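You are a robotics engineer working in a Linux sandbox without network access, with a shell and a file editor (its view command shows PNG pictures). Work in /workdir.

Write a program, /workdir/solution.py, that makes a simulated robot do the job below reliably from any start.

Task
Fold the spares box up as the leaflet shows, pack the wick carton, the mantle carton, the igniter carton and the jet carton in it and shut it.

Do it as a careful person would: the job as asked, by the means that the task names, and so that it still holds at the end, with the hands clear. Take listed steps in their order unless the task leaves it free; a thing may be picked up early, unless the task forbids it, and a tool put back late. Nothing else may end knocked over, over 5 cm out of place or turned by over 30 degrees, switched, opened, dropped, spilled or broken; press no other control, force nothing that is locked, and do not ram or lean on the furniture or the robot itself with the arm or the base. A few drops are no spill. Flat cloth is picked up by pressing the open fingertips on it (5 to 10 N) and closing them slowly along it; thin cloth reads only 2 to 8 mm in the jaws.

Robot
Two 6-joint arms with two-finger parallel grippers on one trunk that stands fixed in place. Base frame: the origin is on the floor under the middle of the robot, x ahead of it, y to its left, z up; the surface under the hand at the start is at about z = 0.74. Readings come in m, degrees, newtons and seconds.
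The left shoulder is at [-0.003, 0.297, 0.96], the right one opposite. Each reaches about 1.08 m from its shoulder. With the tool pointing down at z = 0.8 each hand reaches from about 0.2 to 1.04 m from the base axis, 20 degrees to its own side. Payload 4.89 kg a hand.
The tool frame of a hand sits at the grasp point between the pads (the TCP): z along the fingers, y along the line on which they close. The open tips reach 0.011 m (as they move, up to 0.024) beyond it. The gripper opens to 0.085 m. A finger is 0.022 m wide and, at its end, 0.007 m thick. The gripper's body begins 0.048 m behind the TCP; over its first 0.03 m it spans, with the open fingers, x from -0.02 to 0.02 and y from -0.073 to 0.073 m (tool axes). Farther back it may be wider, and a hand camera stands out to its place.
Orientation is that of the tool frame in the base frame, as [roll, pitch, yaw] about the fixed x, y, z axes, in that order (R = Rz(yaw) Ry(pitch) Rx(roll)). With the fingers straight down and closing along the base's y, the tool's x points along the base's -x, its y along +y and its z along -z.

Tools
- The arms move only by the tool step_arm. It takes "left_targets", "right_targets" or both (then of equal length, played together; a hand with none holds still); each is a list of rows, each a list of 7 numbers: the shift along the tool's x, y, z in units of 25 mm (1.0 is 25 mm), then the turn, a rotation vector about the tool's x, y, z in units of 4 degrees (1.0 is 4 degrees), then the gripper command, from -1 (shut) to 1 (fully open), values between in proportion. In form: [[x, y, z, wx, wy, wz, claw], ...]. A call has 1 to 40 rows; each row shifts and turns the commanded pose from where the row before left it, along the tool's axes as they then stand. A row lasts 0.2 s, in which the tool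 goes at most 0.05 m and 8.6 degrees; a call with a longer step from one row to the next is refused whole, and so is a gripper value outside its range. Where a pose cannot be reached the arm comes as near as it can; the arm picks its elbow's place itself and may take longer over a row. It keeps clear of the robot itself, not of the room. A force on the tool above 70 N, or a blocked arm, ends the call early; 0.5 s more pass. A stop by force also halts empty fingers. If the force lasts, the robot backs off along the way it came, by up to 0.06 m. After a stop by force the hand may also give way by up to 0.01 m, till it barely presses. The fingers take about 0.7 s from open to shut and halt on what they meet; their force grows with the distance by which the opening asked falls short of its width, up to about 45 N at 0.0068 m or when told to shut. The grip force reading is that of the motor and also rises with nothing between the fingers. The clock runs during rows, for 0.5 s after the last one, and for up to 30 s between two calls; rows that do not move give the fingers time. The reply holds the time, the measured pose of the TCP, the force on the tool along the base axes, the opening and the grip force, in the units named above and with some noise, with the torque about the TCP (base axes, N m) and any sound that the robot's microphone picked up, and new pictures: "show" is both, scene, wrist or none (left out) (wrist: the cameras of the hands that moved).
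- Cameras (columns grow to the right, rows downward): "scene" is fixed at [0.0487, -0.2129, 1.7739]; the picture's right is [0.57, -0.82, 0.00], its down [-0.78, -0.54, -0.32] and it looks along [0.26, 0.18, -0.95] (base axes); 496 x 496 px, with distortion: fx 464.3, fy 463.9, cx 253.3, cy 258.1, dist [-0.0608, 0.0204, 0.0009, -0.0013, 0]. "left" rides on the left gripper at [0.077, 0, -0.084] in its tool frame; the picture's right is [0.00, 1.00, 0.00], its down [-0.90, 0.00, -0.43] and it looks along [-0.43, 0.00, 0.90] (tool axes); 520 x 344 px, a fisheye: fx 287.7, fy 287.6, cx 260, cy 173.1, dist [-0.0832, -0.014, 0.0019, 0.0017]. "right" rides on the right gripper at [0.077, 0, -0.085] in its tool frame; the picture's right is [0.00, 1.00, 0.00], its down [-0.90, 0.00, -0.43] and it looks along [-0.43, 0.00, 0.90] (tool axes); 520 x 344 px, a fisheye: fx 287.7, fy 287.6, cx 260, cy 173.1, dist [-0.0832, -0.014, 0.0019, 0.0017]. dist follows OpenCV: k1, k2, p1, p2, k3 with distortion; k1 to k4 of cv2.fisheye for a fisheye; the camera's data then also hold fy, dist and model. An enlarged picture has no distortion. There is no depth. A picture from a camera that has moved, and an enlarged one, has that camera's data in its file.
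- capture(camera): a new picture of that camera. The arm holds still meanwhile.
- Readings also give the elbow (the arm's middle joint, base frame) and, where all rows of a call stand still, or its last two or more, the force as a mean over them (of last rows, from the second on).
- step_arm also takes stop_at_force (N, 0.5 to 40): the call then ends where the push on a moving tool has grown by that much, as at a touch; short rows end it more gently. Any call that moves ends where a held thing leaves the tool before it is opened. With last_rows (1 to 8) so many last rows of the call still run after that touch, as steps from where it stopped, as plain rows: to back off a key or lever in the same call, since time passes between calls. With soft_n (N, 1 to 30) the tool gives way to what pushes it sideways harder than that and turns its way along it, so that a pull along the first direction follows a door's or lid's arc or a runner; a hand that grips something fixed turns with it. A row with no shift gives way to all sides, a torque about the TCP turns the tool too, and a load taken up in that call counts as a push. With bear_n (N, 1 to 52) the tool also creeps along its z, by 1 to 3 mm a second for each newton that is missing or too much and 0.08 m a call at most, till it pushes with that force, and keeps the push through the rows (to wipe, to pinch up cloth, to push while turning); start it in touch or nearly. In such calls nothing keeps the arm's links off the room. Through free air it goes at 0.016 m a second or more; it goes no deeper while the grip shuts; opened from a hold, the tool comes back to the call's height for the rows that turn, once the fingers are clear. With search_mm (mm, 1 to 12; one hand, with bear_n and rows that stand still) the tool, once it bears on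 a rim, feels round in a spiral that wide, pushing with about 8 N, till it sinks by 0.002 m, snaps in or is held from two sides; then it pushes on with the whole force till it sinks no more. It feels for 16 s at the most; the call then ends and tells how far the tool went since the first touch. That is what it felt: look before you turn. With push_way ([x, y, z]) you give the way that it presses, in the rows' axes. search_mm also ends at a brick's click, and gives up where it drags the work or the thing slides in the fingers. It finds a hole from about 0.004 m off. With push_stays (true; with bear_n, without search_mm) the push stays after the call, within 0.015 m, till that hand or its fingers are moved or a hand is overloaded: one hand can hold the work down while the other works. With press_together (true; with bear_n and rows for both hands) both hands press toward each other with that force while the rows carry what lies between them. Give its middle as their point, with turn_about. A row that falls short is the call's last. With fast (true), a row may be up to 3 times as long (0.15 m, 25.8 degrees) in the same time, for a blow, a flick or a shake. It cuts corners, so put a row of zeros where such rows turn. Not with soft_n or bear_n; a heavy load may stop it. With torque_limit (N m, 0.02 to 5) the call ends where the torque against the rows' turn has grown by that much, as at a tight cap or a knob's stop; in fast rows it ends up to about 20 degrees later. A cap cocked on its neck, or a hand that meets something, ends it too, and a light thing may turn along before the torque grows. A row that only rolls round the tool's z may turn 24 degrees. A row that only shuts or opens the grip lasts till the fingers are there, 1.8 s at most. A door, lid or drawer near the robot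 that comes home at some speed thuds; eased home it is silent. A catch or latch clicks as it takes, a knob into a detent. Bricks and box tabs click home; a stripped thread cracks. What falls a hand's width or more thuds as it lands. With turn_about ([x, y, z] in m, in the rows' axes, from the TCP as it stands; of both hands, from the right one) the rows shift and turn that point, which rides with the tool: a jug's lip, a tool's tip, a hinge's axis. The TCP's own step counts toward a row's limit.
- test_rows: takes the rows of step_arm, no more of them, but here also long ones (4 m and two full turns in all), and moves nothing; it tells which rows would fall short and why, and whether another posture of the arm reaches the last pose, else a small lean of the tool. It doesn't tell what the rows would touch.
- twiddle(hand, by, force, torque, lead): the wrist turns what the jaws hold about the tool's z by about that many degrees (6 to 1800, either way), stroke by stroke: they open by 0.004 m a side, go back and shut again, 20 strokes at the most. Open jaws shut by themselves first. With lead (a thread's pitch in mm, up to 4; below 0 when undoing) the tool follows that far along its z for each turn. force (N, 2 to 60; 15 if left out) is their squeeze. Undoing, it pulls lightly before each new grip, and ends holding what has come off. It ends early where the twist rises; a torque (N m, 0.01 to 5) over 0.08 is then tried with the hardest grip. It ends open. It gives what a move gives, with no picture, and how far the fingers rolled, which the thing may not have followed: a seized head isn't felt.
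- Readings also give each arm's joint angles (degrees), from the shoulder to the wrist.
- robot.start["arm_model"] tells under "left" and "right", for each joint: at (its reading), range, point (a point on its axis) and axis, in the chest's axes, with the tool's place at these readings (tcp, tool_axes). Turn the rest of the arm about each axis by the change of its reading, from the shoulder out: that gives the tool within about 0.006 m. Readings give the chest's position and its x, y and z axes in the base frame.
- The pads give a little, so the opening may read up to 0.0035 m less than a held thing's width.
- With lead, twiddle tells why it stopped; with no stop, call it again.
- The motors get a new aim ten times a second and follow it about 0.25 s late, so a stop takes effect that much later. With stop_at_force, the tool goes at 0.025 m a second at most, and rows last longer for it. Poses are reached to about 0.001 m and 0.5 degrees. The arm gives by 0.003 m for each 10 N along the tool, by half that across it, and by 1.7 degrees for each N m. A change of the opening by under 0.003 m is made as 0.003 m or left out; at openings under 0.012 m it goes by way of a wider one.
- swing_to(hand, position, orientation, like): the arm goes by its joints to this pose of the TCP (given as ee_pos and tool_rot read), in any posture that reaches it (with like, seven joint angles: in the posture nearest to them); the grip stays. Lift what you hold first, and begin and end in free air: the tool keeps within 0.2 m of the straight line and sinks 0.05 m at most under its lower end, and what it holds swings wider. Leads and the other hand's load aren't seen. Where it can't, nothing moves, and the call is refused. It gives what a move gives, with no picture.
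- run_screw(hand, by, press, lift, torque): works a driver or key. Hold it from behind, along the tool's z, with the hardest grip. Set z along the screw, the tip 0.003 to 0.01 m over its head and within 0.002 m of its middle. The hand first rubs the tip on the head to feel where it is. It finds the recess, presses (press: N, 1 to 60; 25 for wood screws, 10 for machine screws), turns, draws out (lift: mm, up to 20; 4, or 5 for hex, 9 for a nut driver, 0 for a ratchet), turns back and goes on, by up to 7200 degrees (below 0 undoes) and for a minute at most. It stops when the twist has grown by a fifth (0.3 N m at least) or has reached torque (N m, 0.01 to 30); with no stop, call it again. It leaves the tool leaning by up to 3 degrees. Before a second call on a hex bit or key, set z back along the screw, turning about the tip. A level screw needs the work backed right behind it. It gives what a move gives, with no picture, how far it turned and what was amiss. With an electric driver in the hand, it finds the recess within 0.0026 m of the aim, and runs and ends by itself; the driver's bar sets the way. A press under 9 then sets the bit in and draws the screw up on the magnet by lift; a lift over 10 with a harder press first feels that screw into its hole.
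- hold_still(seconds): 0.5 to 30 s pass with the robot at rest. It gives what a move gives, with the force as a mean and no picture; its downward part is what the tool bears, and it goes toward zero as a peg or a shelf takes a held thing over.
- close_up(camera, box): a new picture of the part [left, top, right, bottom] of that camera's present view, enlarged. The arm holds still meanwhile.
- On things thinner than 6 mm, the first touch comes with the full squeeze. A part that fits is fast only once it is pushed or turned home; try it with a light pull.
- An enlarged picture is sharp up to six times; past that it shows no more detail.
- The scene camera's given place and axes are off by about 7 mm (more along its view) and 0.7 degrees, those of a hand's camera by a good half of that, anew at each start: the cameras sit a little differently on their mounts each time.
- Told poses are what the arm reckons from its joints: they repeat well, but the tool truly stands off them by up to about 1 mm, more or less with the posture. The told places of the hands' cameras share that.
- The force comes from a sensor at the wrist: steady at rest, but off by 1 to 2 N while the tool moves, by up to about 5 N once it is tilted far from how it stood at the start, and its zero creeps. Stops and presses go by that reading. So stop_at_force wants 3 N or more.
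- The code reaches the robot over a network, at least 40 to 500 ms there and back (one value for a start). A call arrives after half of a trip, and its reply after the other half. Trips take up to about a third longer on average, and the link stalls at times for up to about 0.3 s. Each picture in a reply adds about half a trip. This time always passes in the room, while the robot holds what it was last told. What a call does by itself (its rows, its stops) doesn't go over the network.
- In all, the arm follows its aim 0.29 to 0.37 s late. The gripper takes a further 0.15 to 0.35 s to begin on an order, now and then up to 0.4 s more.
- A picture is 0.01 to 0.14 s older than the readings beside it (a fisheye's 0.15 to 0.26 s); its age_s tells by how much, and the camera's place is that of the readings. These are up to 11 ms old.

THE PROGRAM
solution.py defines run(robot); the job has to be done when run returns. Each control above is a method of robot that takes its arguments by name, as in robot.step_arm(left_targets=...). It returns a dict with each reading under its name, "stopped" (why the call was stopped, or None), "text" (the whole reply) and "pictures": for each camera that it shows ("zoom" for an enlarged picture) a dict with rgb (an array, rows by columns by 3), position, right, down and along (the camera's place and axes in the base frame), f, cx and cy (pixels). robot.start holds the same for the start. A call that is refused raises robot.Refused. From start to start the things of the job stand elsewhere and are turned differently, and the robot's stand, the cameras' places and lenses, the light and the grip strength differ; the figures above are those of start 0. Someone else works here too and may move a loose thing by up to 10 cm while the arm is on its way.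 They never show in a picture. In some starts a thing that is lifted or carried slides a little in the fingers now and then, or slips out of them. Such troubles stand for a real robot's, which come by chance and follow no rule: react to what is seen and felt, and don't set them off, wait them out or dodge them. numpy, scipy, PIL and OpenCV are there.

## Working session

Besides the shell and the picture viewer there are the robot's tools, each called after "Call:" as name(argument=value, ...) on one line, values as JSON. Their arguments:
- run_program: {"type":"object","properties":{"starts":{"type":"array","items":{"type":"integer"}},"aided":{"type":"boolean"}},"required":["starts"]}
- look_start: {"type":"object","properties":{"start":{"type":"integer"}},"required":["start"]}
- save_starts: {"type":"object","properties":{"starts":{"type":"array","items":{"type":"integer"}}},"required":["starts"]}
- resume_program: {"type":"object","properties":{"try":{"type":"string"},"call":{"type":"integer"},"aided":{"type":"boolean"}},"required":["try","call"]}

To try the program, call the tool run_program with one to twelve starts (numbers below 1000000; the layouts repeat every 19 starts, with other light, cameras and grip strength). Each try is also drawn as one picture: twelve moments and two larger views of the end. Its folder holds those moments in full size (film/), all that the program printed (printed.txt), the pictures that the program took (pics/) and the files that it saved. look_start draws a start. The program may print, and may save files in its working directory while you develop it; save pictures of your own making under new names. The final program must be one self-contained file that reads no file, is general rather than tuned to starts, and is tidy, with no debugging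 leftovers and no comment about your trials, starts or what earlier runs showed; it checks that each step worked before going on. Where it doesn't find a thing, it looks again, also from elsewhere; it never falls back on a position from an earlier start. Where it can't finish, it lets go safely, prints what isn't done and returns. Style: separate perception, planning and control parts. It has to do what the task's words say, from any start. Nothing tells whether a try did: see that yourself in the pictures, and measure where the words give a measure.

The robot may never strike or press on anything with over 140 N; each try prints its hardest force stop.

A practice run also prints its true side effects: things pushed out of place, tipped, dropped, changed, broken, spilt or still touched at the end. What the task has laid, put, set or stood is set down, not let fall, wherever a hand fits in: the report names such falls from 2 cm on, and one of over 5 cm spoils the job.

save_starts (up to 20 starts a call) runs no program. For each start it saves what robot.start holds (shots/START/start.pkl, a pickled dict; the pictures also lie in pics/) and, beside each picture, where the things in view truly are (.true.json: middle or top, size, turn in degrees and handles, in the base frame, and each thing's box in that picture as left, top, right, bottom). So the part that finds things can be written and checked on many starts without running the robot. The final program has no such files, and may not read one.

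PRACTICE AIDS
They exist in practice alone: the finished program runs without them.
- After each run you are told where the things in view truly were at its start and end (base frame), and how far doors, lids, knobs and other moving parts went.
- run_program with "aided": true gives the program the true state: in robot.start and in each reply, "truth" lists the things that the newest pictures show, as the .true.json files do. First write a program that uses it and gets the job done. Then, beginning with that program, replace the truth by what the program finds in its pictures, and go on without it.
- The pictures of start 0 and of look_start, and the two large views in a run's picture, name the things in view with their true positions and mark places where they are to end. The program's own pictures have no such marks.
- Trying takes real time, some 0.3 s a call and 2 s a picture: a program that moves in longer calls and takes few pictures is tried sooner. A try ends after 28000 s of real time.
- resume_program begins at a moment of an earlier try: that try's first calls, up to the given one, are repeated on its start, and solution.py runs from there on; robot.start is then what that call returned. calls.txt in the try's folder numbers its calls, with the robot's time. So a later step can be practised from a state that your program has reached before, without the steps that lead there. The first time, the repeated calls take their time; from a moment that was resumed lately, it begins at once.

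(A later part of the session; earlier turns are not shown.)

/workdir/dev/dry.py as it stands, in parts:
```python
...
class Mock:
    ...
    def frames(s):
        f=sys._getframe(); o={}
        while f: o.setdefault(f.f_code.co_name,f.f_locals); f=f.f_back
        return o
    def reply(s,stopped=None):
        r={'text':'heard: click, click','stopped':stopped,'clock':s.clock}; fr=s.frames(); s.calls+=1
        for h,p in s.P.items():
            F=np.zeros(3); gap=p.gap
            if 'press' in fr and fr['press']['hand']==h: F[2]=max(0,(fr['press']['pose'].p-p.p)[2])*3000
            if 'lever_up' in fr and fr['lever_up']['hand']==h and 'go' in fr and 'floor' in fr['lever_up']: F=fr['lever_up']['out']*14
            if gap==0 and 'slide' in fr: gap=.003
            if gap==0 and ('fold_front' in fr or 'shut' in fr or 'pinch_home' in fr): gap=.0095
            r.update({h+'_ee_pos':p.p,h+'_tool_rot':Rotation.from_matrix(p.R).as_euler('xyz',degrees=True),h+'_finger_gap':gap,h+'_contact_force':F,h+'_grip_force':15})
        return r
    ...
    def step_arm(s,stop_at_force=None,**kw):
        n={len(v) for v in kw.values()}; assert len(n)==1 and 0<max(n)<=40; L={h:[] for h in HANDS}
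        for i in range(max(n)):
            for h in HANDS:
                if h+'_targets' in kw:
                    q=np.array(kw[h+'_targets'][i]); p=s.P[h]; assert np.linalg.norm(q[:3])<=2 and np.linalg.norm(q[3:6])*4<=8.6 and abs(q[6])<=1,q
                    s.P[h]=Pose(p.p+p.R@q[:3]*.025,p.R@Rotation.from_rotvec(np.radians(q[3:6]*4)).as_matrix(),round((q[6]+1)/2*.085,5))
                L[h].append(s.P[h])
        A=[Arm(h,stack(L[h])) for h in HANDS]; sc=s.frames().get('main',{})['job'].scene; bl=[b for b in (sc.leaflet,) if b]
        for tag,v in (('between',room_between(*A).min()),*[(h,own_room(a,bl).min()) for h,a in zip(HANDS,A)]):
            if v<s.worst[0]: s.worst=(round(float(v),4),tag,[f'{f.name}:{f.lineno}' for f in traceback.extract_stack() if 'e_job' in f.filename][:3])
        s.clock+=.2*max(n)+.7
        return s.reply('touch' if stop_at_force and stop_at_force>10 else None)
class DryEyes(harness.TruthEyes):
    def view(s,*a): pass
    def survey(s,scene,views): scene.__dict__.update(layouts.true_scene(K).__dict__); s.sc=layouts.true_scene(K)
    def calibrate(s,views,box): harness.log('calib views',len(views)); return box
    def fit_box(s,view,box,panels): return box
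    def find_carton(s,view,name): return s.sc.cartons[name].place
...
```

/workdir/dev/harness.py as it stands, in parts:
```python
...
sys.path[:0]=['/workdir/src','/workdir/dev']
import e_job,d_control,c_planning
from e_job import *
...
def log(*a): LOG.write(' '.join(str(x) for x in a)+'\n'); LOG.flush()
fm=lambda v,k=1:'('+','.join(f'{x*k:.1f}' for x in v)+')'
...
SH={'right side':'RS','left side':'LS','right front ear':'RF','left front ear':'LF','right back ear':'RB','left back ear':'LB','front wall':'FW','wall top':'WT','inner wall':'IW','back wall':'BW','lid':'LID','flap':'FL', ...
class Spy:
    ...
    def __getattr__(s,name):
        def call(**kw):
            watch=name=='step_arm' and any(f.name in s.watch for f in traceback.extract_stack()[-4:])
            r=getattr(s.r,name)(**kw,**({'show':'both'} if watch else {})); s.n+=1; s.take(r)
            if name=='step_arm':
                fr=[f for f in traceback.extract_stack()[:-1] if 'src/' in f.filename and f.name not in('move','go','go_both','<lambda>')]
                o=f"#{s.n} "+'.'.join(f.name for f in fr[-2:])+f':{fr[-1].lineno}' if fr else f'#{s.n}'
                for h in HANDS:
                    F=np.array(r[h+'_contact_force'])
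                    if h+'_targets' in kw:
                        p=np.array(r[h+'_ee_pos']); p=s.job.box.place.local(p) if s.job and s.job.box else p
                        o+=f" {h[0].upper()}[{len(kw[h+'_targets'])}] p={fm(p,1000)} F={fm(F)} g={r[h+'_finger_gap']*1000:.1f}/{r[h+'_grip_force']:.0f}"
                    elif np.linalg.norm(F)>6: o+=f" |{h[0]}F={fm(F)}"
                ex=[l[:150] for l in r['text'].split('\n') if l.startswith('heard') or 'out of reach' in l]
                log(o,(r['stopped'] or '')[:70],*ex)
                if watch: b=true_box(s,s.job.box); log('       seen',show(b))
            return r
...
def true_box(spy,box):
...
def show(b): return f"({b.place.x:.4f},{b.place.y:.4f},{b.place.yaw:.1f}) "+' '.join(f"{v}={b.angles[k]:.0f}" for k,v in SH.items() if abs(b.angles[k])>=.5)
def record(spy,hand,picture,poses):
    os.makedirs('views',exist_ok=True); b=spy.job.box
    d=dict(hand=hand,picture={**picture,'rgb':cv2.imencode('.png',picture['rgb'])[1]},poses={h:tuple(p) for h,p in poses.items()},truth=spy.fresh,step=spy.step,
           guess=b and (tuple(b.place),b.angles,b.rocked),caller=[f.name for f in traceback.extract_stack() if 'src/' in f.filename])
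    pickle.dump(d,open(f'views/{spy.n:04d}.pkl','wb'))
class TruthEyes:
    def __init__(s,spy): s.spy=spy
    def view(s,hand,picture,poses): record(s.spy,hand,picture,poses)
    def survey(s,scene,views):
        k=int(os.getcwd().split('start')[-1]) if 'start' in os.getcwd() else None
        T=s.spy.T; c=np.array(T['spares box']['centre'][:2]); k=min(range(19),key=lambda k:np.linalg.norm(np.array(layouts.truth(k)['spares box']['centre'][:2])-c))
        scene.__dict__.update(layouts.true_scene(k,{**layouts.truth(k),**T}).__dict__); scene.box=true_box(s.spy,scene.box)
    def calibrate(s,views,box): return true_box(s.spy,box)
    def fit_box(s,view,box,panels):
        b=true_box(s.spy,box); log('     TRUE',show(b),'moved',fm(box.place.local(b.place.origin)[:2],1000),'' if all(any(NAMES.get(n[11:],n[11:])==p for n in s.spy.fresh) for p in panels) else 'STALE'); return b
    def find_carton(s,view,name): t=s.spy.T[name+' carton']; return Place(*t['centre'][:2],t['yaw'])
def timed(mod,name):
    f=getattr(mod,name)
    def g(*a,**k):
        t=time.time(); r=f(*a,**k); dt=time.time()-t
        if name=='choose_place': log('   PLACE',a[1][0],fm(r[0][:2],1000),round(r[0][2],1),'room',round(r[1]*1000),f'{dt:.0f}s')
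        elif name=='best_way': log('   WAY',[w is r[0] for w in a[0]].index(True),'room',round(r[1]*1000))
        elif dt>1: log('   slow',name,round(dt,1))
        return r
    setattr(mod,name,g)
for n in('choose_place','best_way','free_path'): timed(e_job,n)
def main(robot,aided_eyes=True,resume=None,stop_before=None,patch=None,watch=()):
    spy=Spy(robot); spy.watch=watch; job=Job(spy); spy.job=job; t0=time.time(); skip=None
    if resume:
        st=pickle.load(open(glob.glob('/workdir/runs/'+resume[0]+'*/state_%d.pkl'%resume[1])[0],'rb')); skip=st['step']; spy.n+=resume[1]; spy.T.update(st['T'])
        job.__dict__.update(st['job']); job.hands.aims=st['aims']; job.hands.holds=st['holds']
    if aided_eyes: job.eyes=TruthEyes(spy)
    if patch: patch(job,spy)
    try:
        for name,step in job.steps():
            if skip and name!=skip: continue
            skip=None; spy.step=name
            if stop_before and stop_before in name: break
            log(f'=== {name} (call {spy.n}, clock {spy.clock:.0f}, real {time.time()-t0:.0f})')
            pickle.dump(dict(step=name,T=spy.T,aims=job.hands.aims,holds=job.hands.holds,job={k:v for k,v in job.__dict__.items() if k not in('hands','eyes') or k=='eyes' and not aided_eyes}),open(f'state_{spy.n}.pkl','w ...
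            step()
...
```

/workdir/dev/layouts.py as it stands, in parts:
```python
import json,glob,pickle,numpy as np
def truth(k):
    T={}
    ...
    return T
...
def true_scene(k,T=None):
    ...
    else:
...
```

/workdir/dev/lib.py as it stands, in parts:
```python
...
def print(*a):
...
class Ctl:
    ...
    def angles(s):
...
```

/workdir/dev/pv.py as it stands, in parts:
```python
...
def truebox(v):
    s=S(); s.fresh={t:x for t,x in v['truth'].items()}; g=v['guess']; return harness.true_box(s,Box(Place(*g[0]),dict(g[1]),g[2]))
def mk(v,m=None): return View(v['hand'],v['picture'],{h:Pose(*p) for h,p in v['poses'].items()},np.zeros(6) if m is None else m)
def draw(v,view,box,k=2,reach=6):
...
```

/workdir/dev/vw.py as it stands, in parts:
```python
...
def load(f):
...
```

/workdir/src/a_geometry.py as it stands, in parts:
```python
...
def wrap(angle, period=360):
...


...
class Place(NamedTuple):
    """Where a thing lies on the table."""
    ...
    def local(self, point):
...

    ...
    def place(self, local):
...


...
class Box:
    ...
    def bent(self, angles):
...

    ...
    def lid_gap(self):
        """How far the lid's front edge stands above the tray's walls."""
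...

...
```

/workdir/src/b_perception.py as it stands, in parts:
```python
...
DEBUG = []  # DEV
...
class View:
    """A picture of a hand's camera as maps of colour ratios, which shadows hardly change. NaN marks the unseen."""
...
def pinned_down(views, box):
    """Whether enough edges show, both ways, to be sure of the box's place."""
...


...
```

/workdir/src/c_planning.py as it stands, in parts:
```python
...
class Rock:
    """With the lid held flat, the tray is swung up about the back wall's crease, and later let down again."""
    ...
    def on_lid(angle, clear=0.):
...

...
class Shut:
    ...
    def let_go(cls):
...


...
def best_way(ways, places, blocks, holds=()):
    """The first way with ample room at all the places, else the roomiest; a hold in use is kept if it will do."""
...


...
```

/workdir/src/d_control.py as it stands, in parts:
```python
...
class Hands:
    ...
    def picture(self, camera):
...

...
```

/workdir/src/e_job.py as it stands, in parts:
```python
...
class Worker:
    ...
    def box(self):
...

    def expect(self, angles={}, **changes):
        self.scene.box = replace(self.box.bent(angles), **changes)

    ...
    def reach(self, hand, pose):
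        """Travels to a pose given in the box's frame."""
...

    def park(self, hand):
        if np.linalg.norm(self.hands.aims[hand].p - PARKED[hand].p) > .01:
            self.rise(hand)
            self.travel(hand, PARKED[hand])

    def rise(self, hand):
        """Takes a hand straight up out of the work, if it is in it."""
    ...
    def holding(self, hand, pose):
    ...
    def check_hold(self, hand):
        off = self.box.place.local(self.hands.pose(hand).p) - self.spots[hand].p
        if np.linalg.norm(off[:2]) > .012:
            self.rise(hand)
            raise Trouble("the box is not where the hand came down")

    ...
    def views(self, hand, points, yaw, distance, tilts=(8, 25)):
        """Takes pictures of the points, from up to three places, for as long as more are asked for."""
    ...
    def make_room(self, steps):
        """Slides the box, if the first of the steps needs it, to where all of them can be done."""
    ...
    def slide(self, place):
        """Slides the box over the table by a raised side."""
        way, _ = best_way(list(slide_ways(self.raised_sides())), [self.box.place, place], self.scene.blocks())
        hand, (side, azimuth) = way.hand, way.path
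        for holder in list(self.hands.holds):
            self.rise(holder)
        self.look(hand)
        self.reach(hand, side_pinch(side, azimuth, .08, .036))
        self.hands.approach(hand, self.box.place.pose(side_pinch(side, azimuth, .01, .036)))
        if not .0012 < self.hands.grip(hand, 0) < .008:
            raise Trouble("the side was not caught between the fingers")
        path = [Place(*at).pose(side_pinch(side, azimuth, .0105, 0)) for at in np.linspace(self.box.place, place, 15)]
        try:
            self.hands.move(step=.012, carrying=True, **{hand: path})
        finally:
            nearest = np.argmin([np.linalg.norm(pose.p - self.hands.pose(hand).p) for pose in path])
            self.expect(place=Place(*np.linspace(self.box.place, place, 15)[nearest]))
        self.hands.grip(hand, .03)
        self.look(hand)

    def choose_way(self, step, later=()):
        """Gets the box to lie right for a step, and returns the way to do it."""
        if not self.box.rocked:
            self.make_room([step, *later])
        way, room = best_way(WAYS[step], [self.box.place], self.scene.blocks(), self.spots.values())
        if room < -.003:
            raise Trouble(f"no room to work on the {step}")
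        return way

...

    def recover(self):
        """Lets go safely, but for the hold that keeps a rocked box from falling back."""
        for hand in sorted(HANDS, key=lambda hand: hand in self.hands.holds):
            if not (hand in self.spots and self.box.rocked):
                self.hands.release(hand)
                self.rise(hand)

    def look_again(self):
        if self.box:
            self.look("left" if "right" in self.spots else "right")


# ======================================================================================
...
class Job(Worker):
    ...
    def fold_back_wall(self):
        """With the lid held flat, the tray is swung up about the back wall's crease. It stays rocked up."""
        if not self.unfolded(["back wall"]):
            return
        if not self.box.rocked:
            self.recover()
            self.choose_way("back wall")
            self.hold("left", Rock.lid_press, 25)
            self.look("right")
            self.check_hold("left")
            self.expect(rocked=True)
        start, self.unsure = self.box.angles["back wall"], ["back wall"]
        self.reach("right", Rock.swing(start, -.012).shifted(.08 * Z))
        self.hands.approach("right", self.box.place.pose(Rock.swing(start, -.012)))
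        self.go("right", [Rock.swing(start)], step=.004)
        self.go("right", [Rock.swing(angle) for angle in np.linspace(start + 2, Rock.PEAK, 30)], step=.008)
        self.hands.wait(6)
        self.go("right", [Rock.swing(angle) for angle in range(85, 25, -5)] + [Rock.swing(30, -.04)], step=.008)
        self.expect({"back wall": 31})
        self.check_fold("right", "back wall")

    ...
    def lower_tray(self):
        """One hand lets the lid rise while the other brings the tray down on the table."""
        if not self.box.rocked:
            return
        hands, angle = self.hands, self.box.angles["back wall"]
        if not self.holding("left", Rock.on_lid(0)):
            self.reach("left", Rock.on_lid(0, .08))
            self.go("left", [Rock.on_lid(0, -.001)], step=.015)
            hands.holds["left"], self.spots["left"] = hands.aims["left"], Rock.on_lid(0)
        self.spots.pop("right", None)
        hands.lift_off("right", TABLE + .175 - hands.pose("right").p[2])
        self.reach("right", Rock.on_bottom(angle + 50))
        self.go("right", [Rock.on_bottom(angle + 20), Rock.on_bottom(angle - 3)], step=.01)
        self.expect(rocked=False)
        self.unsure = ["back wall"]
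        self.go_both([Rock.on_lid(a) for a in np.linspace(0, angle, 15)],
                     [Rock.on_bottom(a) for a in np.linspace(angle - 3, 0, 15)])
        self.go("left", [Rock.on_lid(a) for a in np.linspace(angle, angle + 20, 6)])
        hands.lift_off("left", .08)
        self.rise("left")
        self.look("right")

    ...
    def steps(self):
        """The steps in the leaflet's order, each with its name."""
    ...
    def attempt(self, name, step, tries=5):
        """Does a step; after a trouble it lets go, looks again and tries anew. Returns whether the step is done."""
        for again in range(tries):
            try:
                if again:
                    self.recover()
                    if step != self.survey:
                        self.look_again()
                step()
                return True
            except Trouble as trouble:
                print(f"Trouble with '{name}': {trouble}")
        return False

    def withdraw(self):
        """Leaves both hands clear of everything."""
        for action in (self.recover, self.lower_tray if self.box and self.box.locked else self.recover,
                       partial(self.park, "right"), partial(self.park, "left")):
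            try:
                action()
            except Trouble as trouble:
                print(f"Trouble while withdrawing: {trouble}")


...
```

```bash
cd /workdir; python - <<'E'
def sub(path, old, new, n=1):
    s=open(path).read(); assert s.count(old)==n,(path,old,s.count(old)); open(path,'w').write(s.replace(old,new))
J='src/e_job.py'
sub(J,'''    def expect(self, angles={}, **changes):
        self.scene.box = replace(self.box.bent(angles), **changes)''','''    def expect(self, angles=None, **changes):
        """Notes what a move should have done to the box, till the next look."""
        self.scene.box = replace(self.box.bent(angles or {}), **changes)''')
sub(J,'''        if np.linalg.norm(off[:2]) > .012:''','''        if np.linalg.norm(off[:2]) > .012 and not self.box.rocked:''')
sub(J,'''        if not self.box.rocked:
            self.make_room([step, *later])
        way, room = best_way(WAYS[step],''','''        ways = WAYS[step]
        if not self.box.rocked:
            self.make_room([step, *later])
        elif "right" in self.spots:
            ways = [way for way in ways if self.holding("right", way.hold)]
        way, room = best_way(ways,''')
sub(J,'def recover(self):','def let_go(self):')
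sub(J,'self.recover()','self.let_go()',2)
sub(J,'''        for holder in list(self.hands.holds):
            self.rise(holder)
''','''        self.let_go()
''')
sub(J,'''        for action in (self.recover, self.lower_tray if self.box and self.box.locked else self.recover,
                       partial(self.park, "right"), partial(self.park, "left")):''','''        for action in (self.let_go, self.lower_tray, self.let_go, partial(self.park, "right"), partial(self.park, "left")):''')
sub(J,'''        if not self.box.rocked:
            return
        hands, angle''','''        if not (self.box and self.box.rocked):
            return
        hands, angle''')
sub(J,'''            self.reach("left", Rock.on_lid(0, .08))''','''            self.rise("left")
            self.reach("left", Rock.on_lid(0, .08))''')
sub(J,'''    def look_again(self):
        if self.box:
            self.look("left" if "right" in self.spots else "right")

''','')
sub(J,'''                    if step != self.survey:
                        self.look_again()''','''                if again and step != self.survey:
                    self.look("left" if "right" in self.spots else "right")''')
s=open(J).read().replace("self.rise(hand)\n\n# ====","self.rise(hand)\n\n\n# ===="); open(J,'w').write(s)
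s=open('dev/harness.py').read()
s=s[:s.index('def record(')]+'''def record(spy,hand,picture,poses):
    os.makedirs('views',exist_ok=True); j=spy.job; b=j.box
    d=dict(hand=hand,picture={**picture,'rgb':cv2.imencode('.png',picture['rgb'])[1]},poses={h:tuple(p) for h,p in poses.items()},truth=spy.fresh,step=spy.step,mount=j.mounts[hand].copy(),unsure=list(j.unsure),
           guess=b and (tuple(b.place),b.angles,b.rocked,b.locked),caller=[f.name for f in traceback.extract_stack() if 'src/' in f.filename])
    pickle.dump(d,open(f'views/{spy.n:04d}.pkl','wb'))
def perr(b,t,per=360): d=t.local(b.origin); return '(%.1f,%.1f,%.1f)'%(d[0]*1000,d[1]*1000,wrap(b.yaw-t.yaw,per))
def timed(mod,name):
    f=getattr(mod,name)
    def g(*a,**k):
        t=time.time(); r=f(*a,**k); dt=time.time()-t
        if name=='choose_place': log('   PLACE',a[1][0],fm(r[0][:2],1000),round(r[0][2],1),'room',round(r[1]*1000),f'{dt:.0f}s')
        elif name=='best_way': log('   WAY',[w is r[0] for w in a[0]].index(True),'room',round(r[1]*1000))
        elif name=='plan_transfer': log('   TRANSFER',r.hand,'span',r.span,'open',round(r.pick.gap,3),'spot',fm(a[0].box.place.local(r.spot.place.origin)[:2],1000))
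        elif name=='fit_box': log('     fit',len(a[0]),'clear' if r[1] else 'UNCLEAR','pinned' if pinned_down(a[0],r[0]) else 'LOOSE')
        elif dt>1: log('   slow',name,round(dt,1))
        return r
    setattr(mod,name,g)
DRY=False
def instrument(spy,job):
    for n in('choose_place','best_way','free_path','plan_transfer')+(() if DRY else ('fit_box',)):
        if getattr(e_job,n).__name__==n: timed(e_job,n)
    if DRY: return
    def view(hand,picture,poses,mount): record(spy,hand,picture,poses); return b_perception.View(hand,picture,poses,mount)
    e_job.View=view
    look,locate,survey=job.look,job.locate,job.survey
    def report(before):
        b=job.box; o='     SEEN '+show(b)+(' gap=%.1f'%(b.lid_gap()*1000) if b.angles['lid']>20 else '')
        if before: o+=' moved '+perr(b.place,before.place)
        if spy.fresh: t=true_box(spy,b); o+=' ERR '+perr(b.place,t.place)+' '+' '.join(f'{v}:{t.angles[k]:.0f}' for k,v in SH.items() if abs(t.angles[k]-b.angles[k])>3)
        log(o)
    def look2(hand): before=job.box; look(hand); report(before)
    def locate2(name):
        before=job.scene.cartons.get(name); locate(name); c=job.scene.cartons[name]; t=spy.fresh.get(name+' carton')
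        log('     CARTON',name,fm(job.box.place.local(c.place.origin)[:2],1000),'top',c.height,'score %.2f white %.2f'%b_perception.DEBUG[-1][1:],'moved',before and perr(c.place,before.place,180),'ERR',t and perr(c.place,Place(*t['centre'][:2],t['yaw']),180))
    def survey2():
        survey(); report(None); sc=job.scene; log('     mounts',*[fm(m[:3],1000)+fm(m[3:]) for m in job.mounts.values()],'edge',round(sc.table_edge,3),'cartons',list(sc.cartons))
        for n,b,per in(('spares box leaflet',sc.leaflet,360),('spares board',sc.board,180)):
            if n in spy.T: log('     ',n,perr(b.place,Place(*spy.T[n]['centre'][:2],spy.T[n]['yaw']),per))
    job.look,job.locate,job.survey=look2,locate2,survey2
def main(robot,resume=None,stop_before=None,patch=None,watch=()):
    spy=Spy(robot); spy.watch=watch; job=Job(spy); spy.job=job; t0=time.time(); skip=None
    if resume:
        st=pickle.load(open(glob.glob('/workdir/runs/'+resume[0]+'/state_%d.pkl'%resume[1])[0],'rb')); skip=st['step']; spy.n+=resume[1]; spy.T.update(st['T'])
        job.__dict__.update(st['job']); job.hands.aims=st['aims']; job.hands.holds=st['holds']
    instrument(spy,job)
    def say(*a): log('!!!',*a,'@',[f'{f.name}:{f.lineno}' for f in traceback.extract_tb(sys.exc_info()[2]) if 'src/' in f.filename][1:]); builtins.print(*[str(x)[:110] for x in a])
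    e_job.print=say
    if patch: patch(job,spy)
    try:
        for name,step in job.steps():
            if skip and name!=skip: continue
            skip=None; spy.step=name
            if stop_before and stop_before in name: return
            log(f'=== {name} (call {spy.n}, clock {spy.clock:.0f}, real {time.time()-t0:.0f})')
            pickle.dump(dict(step=name,T=spy.T,aims=job.hands.aims,holds=job.hands.holds,job={k:job.__dict__[k] for k in('scene','mounts','spots','unsure')}),open(f'state_{spy.n}.pkl','wb'))
            if not job.attempt(name,step): print('FAILED',name); break
        job.withdraw()
    except Exception as e:
        log(traceback.format_exc()); print('CRASH',spy.step,repr(e))
    log(f'=== end (call {spy.n}, clock {spy.clock:.0f}, real {time.time()-t0:.0f})')
'''
s=s.replace('import e_job,d_control,c_planning','import e_job,d_control,c_planning,b_perception').replace("('move','go','go_both','<lambda>')","('move','go','go_both','reach','<lambda>','attempt')")
open('dev/harness.py','w').write(s)
s=open('dev/dry.py').read()
s=s[:s.index('class DryEyes')]+'''harness.DRY=True
e_job.View=lambda hand,picture,poses,mount:hand
def job(): return m.frames()['main']['job']
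def fs(views): sc=layouts.true_scene(K); m.cartons=sc.cartons; sc.cartons={}; return sc
def cal(views,box): m.calib=[views.count(h) for h in HANDS]; return box
def fc(view,name,around,reach,floor): return job().scene.cartons.get(name) or m.cartons.get(name)
e_job.find_scene=fs; e_job.calibrate=cal; e_job.fit_box=lambda v,b,u:(b,True); e_job.pinned_down=lambda v,b:True; e_job.find_carton=fc; e_job.find_board=lambda v:None
for K in map(int,sys.argv[1:]):
    harness.LOG=open(f'/tmp/dry_{K}.txt','w'); m=Mock(K); t=time.time(); harness.main(m)
    print(K,'calib',m.calib,'calls',m.calls,'clock',round(m.clock),'cpu',round(time.time()-t),m.worst,'slides',open(f'/tmp/dry_{K}.txt').read().count('PLACE'),flush=True)
'''
s=s.replace("""            if gap==0 and 'slide' in fr: gap=.003
            if gap==0 and ('fold_front' in fr or 'shut' in fr or 'pinch_home' in fr): gap=.0095
""","""            low=p.p[2]<TABLE+.055 and 'look' not in fr and 'let_go' not in fr
            if gap==0 and low and 'slide' in fr: gap=.003
            if gap==0 and low and ('pinch_inner_wall' in fr or 'carry_lid_over' in fr): gap=.0095
            if 'span' in fr.get('pack',()) and abs(gap+.004-fr['pack']['span'])<1e-4: gap+=.0035
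""").replace("'touch' if stop_at_force and stop_at_force>10 else None","'touch' if stop_at_force in(12,24) else None")
open('dev/dry.py','w').write(s)
s=open('dev/pv.py').read().replace("dict(g[1]),g[2]))","dict(g[1]),*g[2:]))").replace("np.zeros(6) if m is None else m","v.get('mount',np.zeros(6)).copy() if m is None else m"); open('dev/pv.py','w').write(s)
E
export OMP_NUM_THREADS=1; (timeout 560 python dev/dry.py 0 1 2 3 4 5 6 7 8 9 > /tmp/o1 2>&1 & timeout 560 python dev/dry.py 10 11 12 13 14 15 16 17 18 > /tmp/o2 2>&1; wait); cat /tmp/o1 /tmp/o2
```

```text
0 calib [4, 4] calls 316 clock 790 cpu 18 (0.012, 'between', ['attempt:473', 'fold_sides:269', 'crease:261']) slides 2
1 calib [4, 4] calls 307 clock 781 cpu 15 (0.0124, 'between', ['attempt:473', 'fold_sides:269', 'crease:261']) slides 2
2 calib [4, 4] calls 295 clock 758 cpu 9 (0.0121, 'between', ['attempt:473', 'fold_lid_panels:362', 'crease:255']) slides 1
3 calib [4, 4] calls 330 clock 838 cpu 16 (0.0045, 'right', ['attempt:473', 'fold_sides:269', 'crease:258']) slides 3
4 calib [4, 4] calls 329 clock 844 cpu 18 (0.0018, 'left', ['attempt:473', 'fold_ears:280', 'go:35']) slides 3
5 calib [4, 4] calls 327 clock 830 cpu 23 (0.0092, 'between', ['attempt:473', 'fold_ears:275', 'prepare:218']) slides 3
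6 calib [4, 4] calls 315 clock 800 cpu 23 (0.0106, 'left', ['attempt:473', 'survey:155', 'view:87']) slides 3
7 calib [4, 4] calls 307 clock 771 cpu 11 (0.0078, 'between', ['attempt:473', 'fold_sides:268', 'prepare:218']) slides 1
8 calib [4, 4] calls 330 clock 836 cpu 20 (0.0157, 'between', ['attempt:473', 'fold_lid_panels:363', 'check_fold:249']) slides 3
9 calib [4, 4] calls 330 clock 849 cpu 25 (0.009, 'right', ['attempt:473', 'fold_back_wall:344', 'choose_way:204']) slides 3
10 calib [4, 4] calls 328 clock 815 cpu 23 (0.0083, 'right', ['attempt:473', 'lower_tray:386', 'look:111']) slides 3
11 calib [4, 4] calls 337 clock 825 cpu 27 (0.0108, 'between', ['attempt:473', 'fold_front:301', 'check_fold:249']) slides 5
12 calib [4, 4] calls 295 clock 740 cpu 8 (0.0065, 'between', ['attempt:473', 'fold_lid_panels:362', 'crease:255']) slides 1
13 calib [4, 4] calls 305 clock 772 cpu 19 (0.0103, 'left', ['attempt:473', 'fold_lid_panels:362', 'crease:258']) slides 2
14 calib [4, 4] calls 338 clock 851 cpu 28 (0.0099, 'between', ['attempt:473', 'pack:408', 'locate:128']) slides 5
15 calib [4, 4] calls 318 clock 809 cpu 16 (0.0104, 'between', ['attempt:473', 'fold_lid_panels:362', 'crease:258']) slides 2
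16 calib [4, 4] calls 327 clock 807 cpu 22 (0.0081, 'left', ['attempt:473', 'survey:155', 'view:87']) slides 3
17 calib [4, 4] calls 308 clock 773 cpu 16 (0.0089, 'between', ['attempt:473', 'shut:415', 'tuck_wings:449']) slides 1
18 calib [4, 4] calls 317 clock 777 cpu 18 (0.0094, 'right', ['attempt:473', 'fold_front:301', 'check_fold:249']) slides 2
```

```bash
cd /workdir; cat > dev/build.py <<'E'
"""Concatenates src/ into one self-contained file."""
import glob,re,sys
s='\n\n\n'.join(''.join(l for l in open(f) if not l.rstrip().endswith('# DEV')).strip() for f in sorted(glob.glob('/workdir/src/[a-e]_*.py')))+'\n'
open(sys.argv[1] if len(sys.argv)>1 else '/workdir/solution.py','w').write(s); print(s.count('\n'),'lines')
E
python dev/build.py /tmp/sol.py; python -m pyflakes /tmp/sol.py 2>&1 | head; cat > solution.py <<'E'
import sys; sys.path.insert(0,'/workdir/dev')
import harness
def run(robot): harness.main(robot)
E
```

```text
1966 lines
python3.13: No module named pyflakes
```

Call:
run_program(starts=[0,2,3,4,5,6,7,8,9,10], aided=true)

```text
start 0: the program ran to its end; ended at 856 s after 257 calls; force stops 2, the hardest at 70 N; side effects: none; picture: runs/043_start0/film.png
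truly, at the start (base frame, m): spares box middle [0.351, 0.099, 0.741], turned 11.0 degrees; wick carton middle [0.452, -0.342, 0.759], turned -138.0 degrees; spares box inside top [0.35, 0.101, 0.743], turned 11.0 degrees; mantle carton middle [0.407, -0.293, 0.759], turned -138.0 degrees; igniter carton middle [0.359, -0.24, 0.759], turned -138.0 degrees; jet carton middle [0.313, -0.19, 0.759], turned -138.0 degrees; spares box leaflet middle [0.688, -0.096, 0.873], turned -79.0 degrees; spares box right front ear middle [0.483, 0.004, 0.741], turned to 0.0 degrees (shut 90.0, open 0.0); spares box right side middle [0.461, 0.12, 0.741], turned to 0.0 degrees (shut 90.0, open 0.0); spares board middle [0.381, -0.265, 0.745], turned -138.0 degrees; spares box front wall middle [0.372, -0.016, 0.741], turned to -0.0 degrees (shut 90.0, open 0.0); spares box wall top middle [0.377, -0.039, 0.741], turned to 0.0 degrees (shut 90.0, open 0.0); spares box inner wall middle [0.381, -0.062, 0.741], turned to 0.0 degrees (shut 90.0, open 0.0); spares box right back ear middle [0.439, 0.234, 0.741], turned to 0.0 degrees (shut 90.0, open 0.0); spares box left front ear middle [0.263, -0.038, 0.741], turned to 0.0 degrees (shut 90.0, open 0.0); spares box back wall middle [0.329, 0.214, 0.741], turned to -0.0 degrees (shut 90.0, open 0.0)
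truly, at the end (base frame, m): spares box middle [0.425, 0.144, 0.742], turned -15.0 degrees; wick carton middle [0.452, -0.342, 0.759], turned -138.0 degrees; spares box inside top [0.425, 0.146, 0.743], turned -15.0 degrees; mantle carton middle [0.407, -0.293, 0.759], turned -138.0 degrees; igniter carton middle [0.359, -0.24, 0.759], turned -138.0 degrees; jet carton middle [0.313, -0.19, 0.759], turned -138.0 degrees; spares box lid flap middle [0.511, 0.469, 0.741], turned to 0.0 degrees (shut 90.0, open 0.0); spares box lid middle [0.484, 0.365, 0.741], turned to -0.0 degrees (shut 90.0, open 0.0); spares box right lid wing middle [0.584, 0.341, 0.742], turned to 0.0 degrees (shut 90.0, open 0.0); spares box left lid wing middle [0.385, 0.394, 0.742], turned to 0.0 degrees (shut 90.0, open 0.0); spares board middle [0.381, -0.265, 0.745], turned -138.0 degrees; spares box back wall middle [0.455, 0.257, 0.742], turned to -0.0 degrees (shut 90.0, open 0.0); spares box left back ear middle [0.383, 0.255, 0.761], turned to 82.7 degrees (shut 90.0, open 0.0); spares box right back ear middle [0.515, 0.219, 0.761], turned to 83.6 degrees (shut 90.0, open 0.0); spares box leaflet middle [0.688, -0.096, 0.873], turned -79.0 degrees
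truly, parts that move: spares box right front ear turns from 90 (shut) to 0 (open) degrees: 0 at the start, -74.2 to 145.7 on the way, 87 at the end; spares box right side turns from 90 (shut) to 0 (open) degrees: 0 at the start, 0 to 159.2 on the way, 90.6 at the end; spares box front wall turns from 90 (shut) to 0 (open) degrees: -0 at the start, -0 to 90.7 on the way, 45.1 at the end; spares box wall top turns from 90 (shut) to 0 (open) degrees: 0 at the start, 0 to 97 on the way, 54.7 at the end; spares box inner wall turns from 90 (shut) to 0 (open) degrees: 0 at the start, 0 to 110 on the way, 57.6 at the end; spares box right back ear turns from 90 (shut) to 0 (open) degrees: 0 at the start, -74.1 to 143.7 on the way, 83.6 at the end; spares box left front ear turns from 90 (shut) to 0 (open) degrees: 0 at the start, -76.8 to 144 on the way, 87 at the end; spares box back wall turns from 90 (shut) to 0 (open) degrees: -0 at the start, -0 to -0 on the way, -0 at the end
Trouble with 'fold the ears in': stopped in row 20 (left hand): the force on the tool passed its limit at 70 N
Trouble with 'roll the front wall over': the front wall stands at only 34 degrees
Trouble with 'roll the front wall over': stopped in row 30 (left hand): the force on the tool passed its limit
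Trouble with 'roll the front wall over': a finger landed on the front wall
Trouble with 'roll the front wall over': a finger landed on the front wall
Trouble with 'roll the front wall over': a finger landed on the front wall
FAILED roll the front wall over

start 2: the program ran to its end; ended at 993 s after 330 calls; force stops 0; side effects: none; picture: runs/043_start2/film.png
truly, at the start (base frame, m): spares box middle [0.402, 0.132, 0.741], turned -20.0 degrees; wick carton middle [0.544, -0.187, 0.759], turned -82.0 degrees; spares box inside top [0.403, 0.133, 0.743], turned -20.0 degrees; mantle carton middle [0.478, -0.197, 0.759], turned -82.0 degrees; igniter carton middle [0.406, -0.207, 0.759], turned -82.0 degrees; jet carton middle [0.339, -0.217, 0.759], turned -82.0 degrees; spares box leaflet middle [0.743, -0.185, 0.873], turned -87.0 degrees; spares box right back ear middle [0.547, 0.203, 0.741], turned to 0.0 degrees (shut 90.0, open 0.0); spares box right side middle [0.507, 0.093, 0.741], turned to 0.0 degrees (shut 90.0, open 0.0); spares box back wall middle [0.442, 0.242, 0.741], turned to -0.0 degrees (shut 90.0, open 0.0); spares box right lid wing middle [0.578, 0.314, 0.741], turned to 0.0 degrees (shut 90.0, open 0.0); spares box right front ear middle [0.467, -0.018, 0.741], turned to 0.0 degrees (shut 90.0, open 0.0); spares box lid middle [0.481, 0.347, 0.741], turned to 0.0 degrees (shut 90.0, open 0.0); spares box front wall middle [0.362, 0.022, 0.741], turned to -0.0 degrees (shut 90.0, open 0.0); spares box left back ear middle [0.337, 0.279, 0.741], turned to 0.0 degrees (shut 90.0, open 0.0); spares box left side middle [0.297, 0.17, 0.741], turned to 0.0 degrees (shut 90.0, open 0.0)
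truly, at the end (base frame, m): spares box middle [0.395, 0.116, 0.741], turned -9.0 degrees; wick carton middle [0.404, 0.13, 0.751], turned -9.0 degrees; spares box inside top [0.395, 0.118, 0.743], turned -9.0 degrees; mantle carton middle [0.43, 0.068, 0.751], turned -9.0 degrees; igniter carton middle [0.406, 0.179, 0.751], turned -9.0 degrees; jet carton middle [0.351, 0.081, 0.751], turned -10.0 degrees; spares box lid flap middle [0.44, 0.394, 0.862], turned to 100.7 degrees (shut 90.0, open 0.0); spares box right lid wing middle [0.524, 0.307, 0.818], turned to 50.7 degrees (shut 90.0, open 0.0); spares box lid middle [0.429, 0.325, 0.806], turned to -1.7 degrees (shut 90.0, open 0.0); spares box left lid wing middle [0.333, 0.337, 0.818], turned to 52.8 degrees (shut 90.0, open 0.0); spares board middle [0.44, -0.203, 0.745], turned -82.0 degrees; spares box leaflet middle [0.743, -0.185, 0.873], turned -87.0 degrees; spares box back wall middle [0.413, 0.229, 0.752], turned to 30.4 degrees (shut 90.0, open 0.0); spares box right back ear middle [0.478, 0.2, 0.762], turned to 83.6 degrees (shut 90.0, open 0.0); spares box left back ear middle [0.342, 0.222, 0.762], turned to 83.3 degrees (shut 90.0, open 0.0)
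truly, parts that move: spares box right back ear turns from 90 (shut) to 0 (open) degrees: 0 at the start, -73.5 to 144 on the way, 83.6 at the end; spares box right side turns from 90 (shut) to 0 (open) degrees: 0 at the start, 0 to 159 on the way, 89.8 at the end; spares box back wall turns from 90 (shut) to 0 (open) degrees: -0 at the start, -0 to 30.4 on the way, 30.4 at the end; spares box right lid wing turns from 90 (shut) to 0 (open) degrees: 0 at the start, 0 to 94.1 on the way, 50.7 at the end; spares box right front ear turns from 90 (shut) to 0 (open) degrees: 0 at the start, -73.5 to 146.5 on the way, 89.5 at the end; spares box lid turns from 90 (shut) to 0 (open) degrees: 0 at the start, -1.7 to 0.7 on the way, -1.7 at the end; spares box front wall turns from 90 (shut) to 0 (open) degrees: -0 at the start, -0 to 90.7 on the way, 89.3 at the end; spares box left back ear turns from 90 (shut) to 0 (open) degrees: 0 at the start, -73.6 to 140.7 on the way, 83.3 at the end
Trouble with 'shut the lid': the lid did not stay shut
Trouble with 'shut the lid': the lid did not stay shut
Trouble with 'shut the lid': the lid did not stay shut
Trouble with 'shut the lid': the lid did not stay shut
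Trouble with 'shut the lid': the lid did not stay shut
FAILED shut the lid

start 3: the program ran to its end; ended at 1237 s after 434 calls; force stops 0; side effects: none; picture: runs/043_start3/film.png
truly, at the start (base frame, m): spares box middle [0.477, 0.218, 0.741], turned 16.0 degrees; wick carton middle [0.46, -0.056, 0.759], turned -24.0 degrees; spares box inside top [0.477, 0.22, 0.743], turned 16.0 degrees; mantle carton middle [0.433, -0.118, 0.759], turned -24.0 degrees; igniter carton middle [0.404, -0.184, 0.759], turned -24.0 degrees; jet carton middle [0.377, -0.246, 0.759], turned -24.0 degrees; spares box right side middle [0.585, 0.248, 0.741], turned to 0.0 degrees (shut 90.0, open 0.0); spares box right front ear middle [0.616, 0.134, 0.741], turned to 0.0 degrees (shut 90.0, open 0.0); spares box right back ear middle [0.553, 0.36, 0.741], turned to 0.0 degrees (shut 90.0, open 0.0); spares box front wall middle [0.508, 0.105, 0.741], turned to -0.0 degrees (shut 90.0, open 0.0); spares box leaflet middle [0.768, 0.007, 0.873], turned -75.0 degrees; spares box wall top middle [0.515, 0.083, 0.741], turned to 0.0 degrees (shut 90.0, open 0.0); spares box back wall middle [0.446, 0.331, 0.741], turned to -0.0 degrees (shut 90.0, open 0.0); spares box inner wall middle [0.521, 0.06, 0.741], turned to 0.0 degrees (shut 90.0, open 0.0); spares box left side middle [0.369, 0.188, 0.741], turned to 0.0 degrees (shut 90.0, open 0.0); spares box right lid wing middle [0.514, 0.469, 0.741], turned to 0.0 degrees (shut 90.0, open 0.0)
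truly, at the end (base frame, m): spares box middle [0.446, 0.176, 0.741], turned -3.0 degrees; wick carton middle [0.452, 0.188, 0.751], turned -4.0 degrees; spares box inside top [0.446, 0.178, 0.743], turned -3.0 degrees; mantle carton middle [0.485, 0.131, 0.751], turned -3.0 degrees; igniter carton middle [0.451, 0.239, 0.751], turned -3.0 degrees; jet carton middle [0.403, 0.136, 0.751], turned -3.0 degrees; spares box lid flap middle [0.457, 0.374, 0.933], turned to 102.3 degrees (shut 90.0, open 0.0); spares box right lid wing middle [0.551, 0.331, 0.857], turned to 55.4 degrees (shut 90.0, open 0.0); spares box lid middle [0.455, 0.346, 0.848], turned to 22.5 degrees (shut 90.0, open 0.0); spares box left lid wing middle [0.359, 0.342, 0.857], turned to 54.5 degrees (shut 90.0, open 0.0); spares box back wall middle [0.452, 0.288, 0.755], turned to 39.6 degrees (shut 90.0, open 0.0); spares box right back ear middle [0.52, 0.267, 0.762], turned to 84.4 degrees (shut 90.0, open 0.0); spares box left back ear middle [0.383, 0.275, 0.762], turned to 85.0 degrees (shut 90.0, open 0.0); spares board middle [0.418, -0.153, 0.745], turned -24.0 degrees; spares box right side middle [0.538, 0.171, 0.762], turned to 89.2 degrees (shut 90.0, open 0.0)
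truly, parts that move: spares box right side turns from 90 (shut) to 0 (open) degrees: 0 at the start, 0 to 157.7 on the way, 89.2 at the end; spares box right front ear turns from 90 (shut) to 0 (open) degrees: 0 at the start, -69.3 to 143 on the way, 89.5 at the end; spares box right back ear turns from 90 (shut) to 0 (open) degrees: 0 at the start, -69.2 to 143.1 on the way, 84.4 at the end; spares box front wall turns from 90 (shut) to 0 (open) degrees: -0 at the start, -0 to 90.7 on the way, 89.3 at the end; spares box wall top turns from 90 (shut) to 0 (open) degrees: 0 at the start, 0 to 97.8 on the way, 91.8 at the end; spares box back wall turns from 90 (shut) to 0 (open) degrees: -0 at the start, -0.6 to 39.6 on the way, 39.6 at the end; spares box inner wall turns from 90 (shut) to 0 (open) degrees: 0 at the start, 0 to 107.9 on the way, 87.2 at the end; spares box left side turns from 90 (shut) to 0 (open) degrees: 0 at the start, 0 to 159.4 on the way, 89.4 at the end
Trouble with 'fold the ears in': an arm fell short of its pose
Trouble with 'fold the ears in': the right front ear stands at only 56 degrees
Trouble with 'shut the lid': the box is not to be seen
Trouble with 'shut the lid': the box is not to be seen
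Trouble with 'shut the lid': the box is not to be seen
Trouble with 'shut the lid': the box is not to be seen
Trouble with 'shut the lid': the box is not to be seen
FAILED shut the lid

start 4: the program ran to its end; ended at 1151 s after 385 calls; force stops 1, the hardest at 70 N; side effects: none; picture: runs/043_start4/film.png
truly, at the start (base frame, m): spares box middle [0.407, 0.153, 0.741], turned -9.0 degrees; wick carton middle [0.281, -0.14, 0.759], turned 97.0 degrees; spares box inside top [0.408, 0.154, 0.743], turned -9.0 degrees; mantle carton middle [0.347, -0.131, 0.759], turned 97.0 degrees; igniter carton middle [0.419, -0.122, 0.759], turned 97.0 degrees; jet carton middle [0.486, -0.114, 0.759], turned 97.0 degrees; spares box right back ear middle [0.535, 0.251, 0.741], turned to 0.0 degrees (shut 90.0, open 0.0); spares box right side middle [0.518, 0.136, 0.741], turned to 0.0 degrees (shut 90.0, open 0.0); spares box right lid wing middle [0.544, 0.366, 0.741], turned to 0.0 degrees (shut 90.0, open 0.0); spares box back wall middle [0.425, 0.268, 0.741], turned to -0.0 degrees (shut 90.0, open 0.0); spares box leaflet middle [0.696, -0.153, 0.873], turned -98.0 degrees; spares box lid middle [0.442, 0.379, 0.741], turned to 0.0 degrees (shut 90.0, open 0.0); spares box right front ear middle [0.5, 0.019, 0.741], turned to 0.0 degrees (shut 90.0, open 0.0); spares box lid flap middle [0.458, 0.485, 0.741], turned to 0.0 degrees (shut 90.0, open 0.0); spares box front wall middle [0.39, 0.037, 0.741], turned to -0.0 degrees (shut 90.0, open 0.0); spares box left back ear middle [0.315, 0.285, 0.741], turned to 0.0 degrees (shut 90.0, open 0.0)
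truly, at the end (base frame, m): spares box middle [0.439, 0.183, 0.741], turned -3.0 degrees; wick carton middle [0.448, 0.197, 0.751], turned 177.0 degrees; spares box inside top [0.439, 0.185, 0.743], turned -3.0 degrees; mantle carton middle [0.48, 0.14, 0.751], turned 178.0 degrees; spares box back wall middle [0.443, 0.28, 0.762], turned to 90.6 degrees (shut 90.0, open 0.0); spares box left back ear middle [0.374, 0.28, 0.762], turned to 90.0 degrees (shut 90.0, open 0.0); spares box leaflet middle [0.696, -0.153, 0.873], turned -98.0 degrees; spares box lid middle [0.439, 0.188, 0.782], turned to 89.5 degrees (shut 90.0, open 0.0); spares box right lid wing middle [0.526, 0.181, 0.766], turned to 87.1 degrees (shut 90.0, open 0.0); spares box right side middle [0.53, 0.179, 0.762], turned to 89.2 degrees (shut 90.0, open 0.0); spares board middle [0.385, -0.126, 0.745], turned 97.0 degrees
truly, parts that move: spares box right back ear turns from 90 (shut) to 0 (open) degrees: 0 at the start, -72.2 to 141.9 on the way, 90 at the end; spares box right side turns from 90 (shut) to 0 (open) degrees: 0 at the start, 0 to 158.6 on the way, 89.2 at the end; spares box right lid wing turns from 90 (shut) to 0 (open) degrees: 0 at the start, 0 to 101.8 on the way, 87.1 at the end; spares box back wall turns from 90 (shut) to 0 (open) degrees: -0 at the start, -0.7 to 90.6 on the way, 90.6 at the end; spares box lid turns from 90 (shut) to 0 (open) degrees: 0 at the start, -1.6 to 89.5 on the way, 89.5 at the end; spares box right front ear turns from 90 (shut) to 0 (open) degrees: 0 at the start, -72.3 to 144.4 on the way, 89.5 at the end; spares box lid flap turns from 90 (shut) to 0 (open) degrees: 0 at the start, 0 to 172 on the way, 100.6 at the end; spares box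 front wall turns from 90 (shut) to 0 (open) degrees: -0 at the start, -0 to 90.7 on the way, 89.2 at the end
Trouble with 'fold the ears in': stopped in row 21 (left hand): the force on the tool passed its limit at 70 N
Trouble with 'shut the lid': the lid did not stay shut
Trouble with 'shut the lid': the lid did not stay shut

start 5: the program ran to its end; ended at 1195 s after 388 calls; force stops 0; side effects: none; picture: runs/043_start5/film.png
truly, at the start (base frame, m): spares box middle [0.385, 0.24, 0.741], turned 20.0 degrees; wick carton middle [0.343, -0.141, 0.759], turned 66.0 degrees; spares box inside top [0.385, 0.241, 0.743], turned 20.0 degrees; mantle carton middle [0.405, -0.168, 0.759], turned 66.0 degrees; igniter carton middle [0.471, -0.197, 0.759], turned 66.0 degrees; jet carton middle [0.533, -0.224, 0.759], turned 66.0 degrees; spares box leaflet middle [0.774, 0.021, 0.873], turned -84.0 degrees; spares box right front ear middle [0.531, 0.167, 0.741], turned to 0.0 degrees (shut 90.0, open 0.0); spares board middle [0.439, -0.183, 0.745], turned 66.0 degrees; spares box inner wall middle [0.442, 0.086, 0.741], turned to 0.0 degrees (shut 90.0, open 0.0); spares box wall top middle [0.434, 0.108, 0.741], turned to 0.0 degrees (shut 90.0, open 0.0); spares box right side middle [0.49, 0.278, 0.741], turned to 0.0 degrees (shut 90.0, open 0.0); spares box front wall middle [0.426, 0.13, 0.741], turned to -0.0 degrees (shut 90.0, open 0.0); spares box left front ear middle [0.321, 0.09, 0.741], turned to 0.0 degrees (shut 90.0, open 0.0); spares box right back ear middle [0.45, 0.387, 0.741], turned to 0.0 degrees (shut 90.0, open 0.0)
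truly, at the end (base frame, m): spares box middle [0.458, 0.184, 0.741], turned 3.0 degrees; wick carton middle [0.462, 0.2, 0.751], turned 4.0 degrees; spares box inside top [0.458, 0.185, 0.743], turned 3.0 degrees; mantle carton middle [0.501, 0.147, 0.751], turned 4.0 degrees; igniter carton middle [0.457, 0.248, 0.751], turned 4.0 degrees; jet carton middle [0.421, 0.141, 0.751], turned 4.0 degrees; spares box lid flap middle [0.443, 0.465, 0.862], turned to 100.6 degrees (shut 90.0, open 0.0); spares box right lid wing middle [0.544, 0.397, 0.818], turned to 50.0 degrees (shut 90.0, open 0.0); spares box lid middle [0.447, 0.395, 0.806], turned to -1.6 degrees (shut 90.0, open 0.0); spares box left lid wing middle [0.35, 0.387, 0.818], turned to 50.7 degrees (shut 90.0, open 0.0); spares box right back ear middle [0.522, 0.283, 0.762], turned to 83.3 degrees (shut 90.0, open 0.0); spares box back wall middle [0.452, 0.298, 0.752], turned to 30.2 degrees (shut 90.0, open 0.0); spares board middle [0.439, -0.183, 0.745], turned 66.0 degrees; spares box left back ear middle [0.385, 0.276, 0.762], turned to 84.1 degrees (shut 90.0, open 0.0); spares box right side middle [0.549, 0.188, 0.762], turned to 89.6 degrees (shut 90.0, open 0.0)
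truly, parts that move: spares box right front ear turns from 90 (shut) to 0 (open) degrees: 0 at the start, -75.4 to 146.6 on the way, 89.5 at the end; spares box inner wall turns from 90 (shut) to 0 (open) degrees: 0 at the start, 0 to 109.7 on the way, 85.2 at the end; spares box wall top turns from 90 (shut) to 0 (open) degrees: 0 at the start, 0 to 97.4 on the way, 93.8 at the end; spares box right side turns from 90 (shut) to 0 (open) degrees: 0 at the start, 0 to 159.5 on the way, 89.6 at the end; spares box front wall turns from 90 (shut) to 0 (open) degrees: -0 at the start, -0 to 90.7 on the way, 89.3 at the end; spares box left front ear turns from 90 (shut) to 0 (open) degrees: 0 at the start, -75.7 to 143.9 on the way, 89.5 at the end; spares box right back ear turns from 90 (shut) to 0 (open) degrees: 0 at the start, -75.4 to 140.5 on the way, 83.3 at the end; spares box right lid wing turns from 90 (shut) to 0 (open) degrees: 0 at the start, 0 to 92.9 on the way, 50 at the end
Trouble with 'fold the ears in': the right front ear stands at only 54 degrees
Trouble with 'shut the lid': the lid did not stay shut
Trouble with 'shut the lid': the lid did not stay shut
Trouble with 'shut the lid': the lid did not stay shut
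Trouble with 'shut the lid': the lid did not stay shut
Trouble with 'shut the lid': the lid did not stay shut
FAILED shut the lid

start 6: the program ran to its end; ended at 1200 s after 402 calls; force stops 0; side effects: none; picture: runs/043_start6/film.png
truly, at the start (base frame, m): spares box middle [0.357, 0.179, 0.741], turned 14.0 degrees; wick carton middle [0.278, -0.15, 0.759], turned 74.0 degrees; spares box inside top [0.356, 0.181, 0.743], turned 14.0 degrees; mantle carton middle [0.342, -0.168, 0.759], turned 74.0 degrees; igniter carton middle [0.412, -0.187, 0.759], turned 74.0 degrees; jet carton middle [0.477, -0.205, 0.759], turned 75.0 degrees; spares box leaflet middle [0.681, 0.022, 0.873], turned -85.0 degrees; spares box right side middle [0.465, 0.207, 0.741], turned to 0.0 degrees (shut 90.0, open 0.0); spares box right back ear middle [0.436, 0.32, 0.741], turned to 0.0 degrees (shut 90.0, open 0.0); spares board middle [0.379, -0.178, 0.745], turned 74.0 degrees; spares box right front ear middle [0.494, 0.092, 0.741], turned to 0.0 degrees (shut 90.0, open 0.0); spares box right lid wing middle [0.398, 0.429, 0.741], turned to 0.0 degrees (shut 90.0, open 0.0)
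truly, at the end (base frame, m): spares box middle [0.387, 0.118, 0.741], turned -8.0 degrees; wick carton middle [0.392, 0.132, 0.751], turned -7.0 degrees; spares box inside top [0.387, 0.12, 0.743], turned -8.0 degrees; mantle carton middle [0.418, 0.073, 0.751], turned -8.0 degrees; igniter carton middle [0.394, 0.182, 0.751], turned -8.0 degrees; jet carton middle [0.341, 0.083, 0.751], turned -8.0 degrees; spares box lid flap middle [0.424, 0.4, 0.858], turned to 100.6 degrees (shut 90.0, open 0.0); spares box right lid wing middle [0.511, 0.314, 0.815], turned to 50.8 degrees (shut 90.0, open 0.0); spares box lid middle [0.415, 0.33, 0.803], turned to -1.6 degrees (shut 90.0, open 0.0); spares box left lid wing middle [0.319, 0.339, 0.815], turned to 52.6 degrees (shut 90.0, open 0.0); spares board middle [0.379, -0.178, 0.745], turned 75.0 degrees; spares box right back ear middle [0.468, 0.204, 0.762], turned to 83.0 degrees (shut 90.0, open 0.0); spares box back wall middle [0.402, 0.231, 0.751], turned to 28.9 degrees (shut 90.0, open 0.0); spares box left back ear middle [0.331, 0.222, 0.762], turned to 83.1 degrees (shut 90.0, open 0.0)
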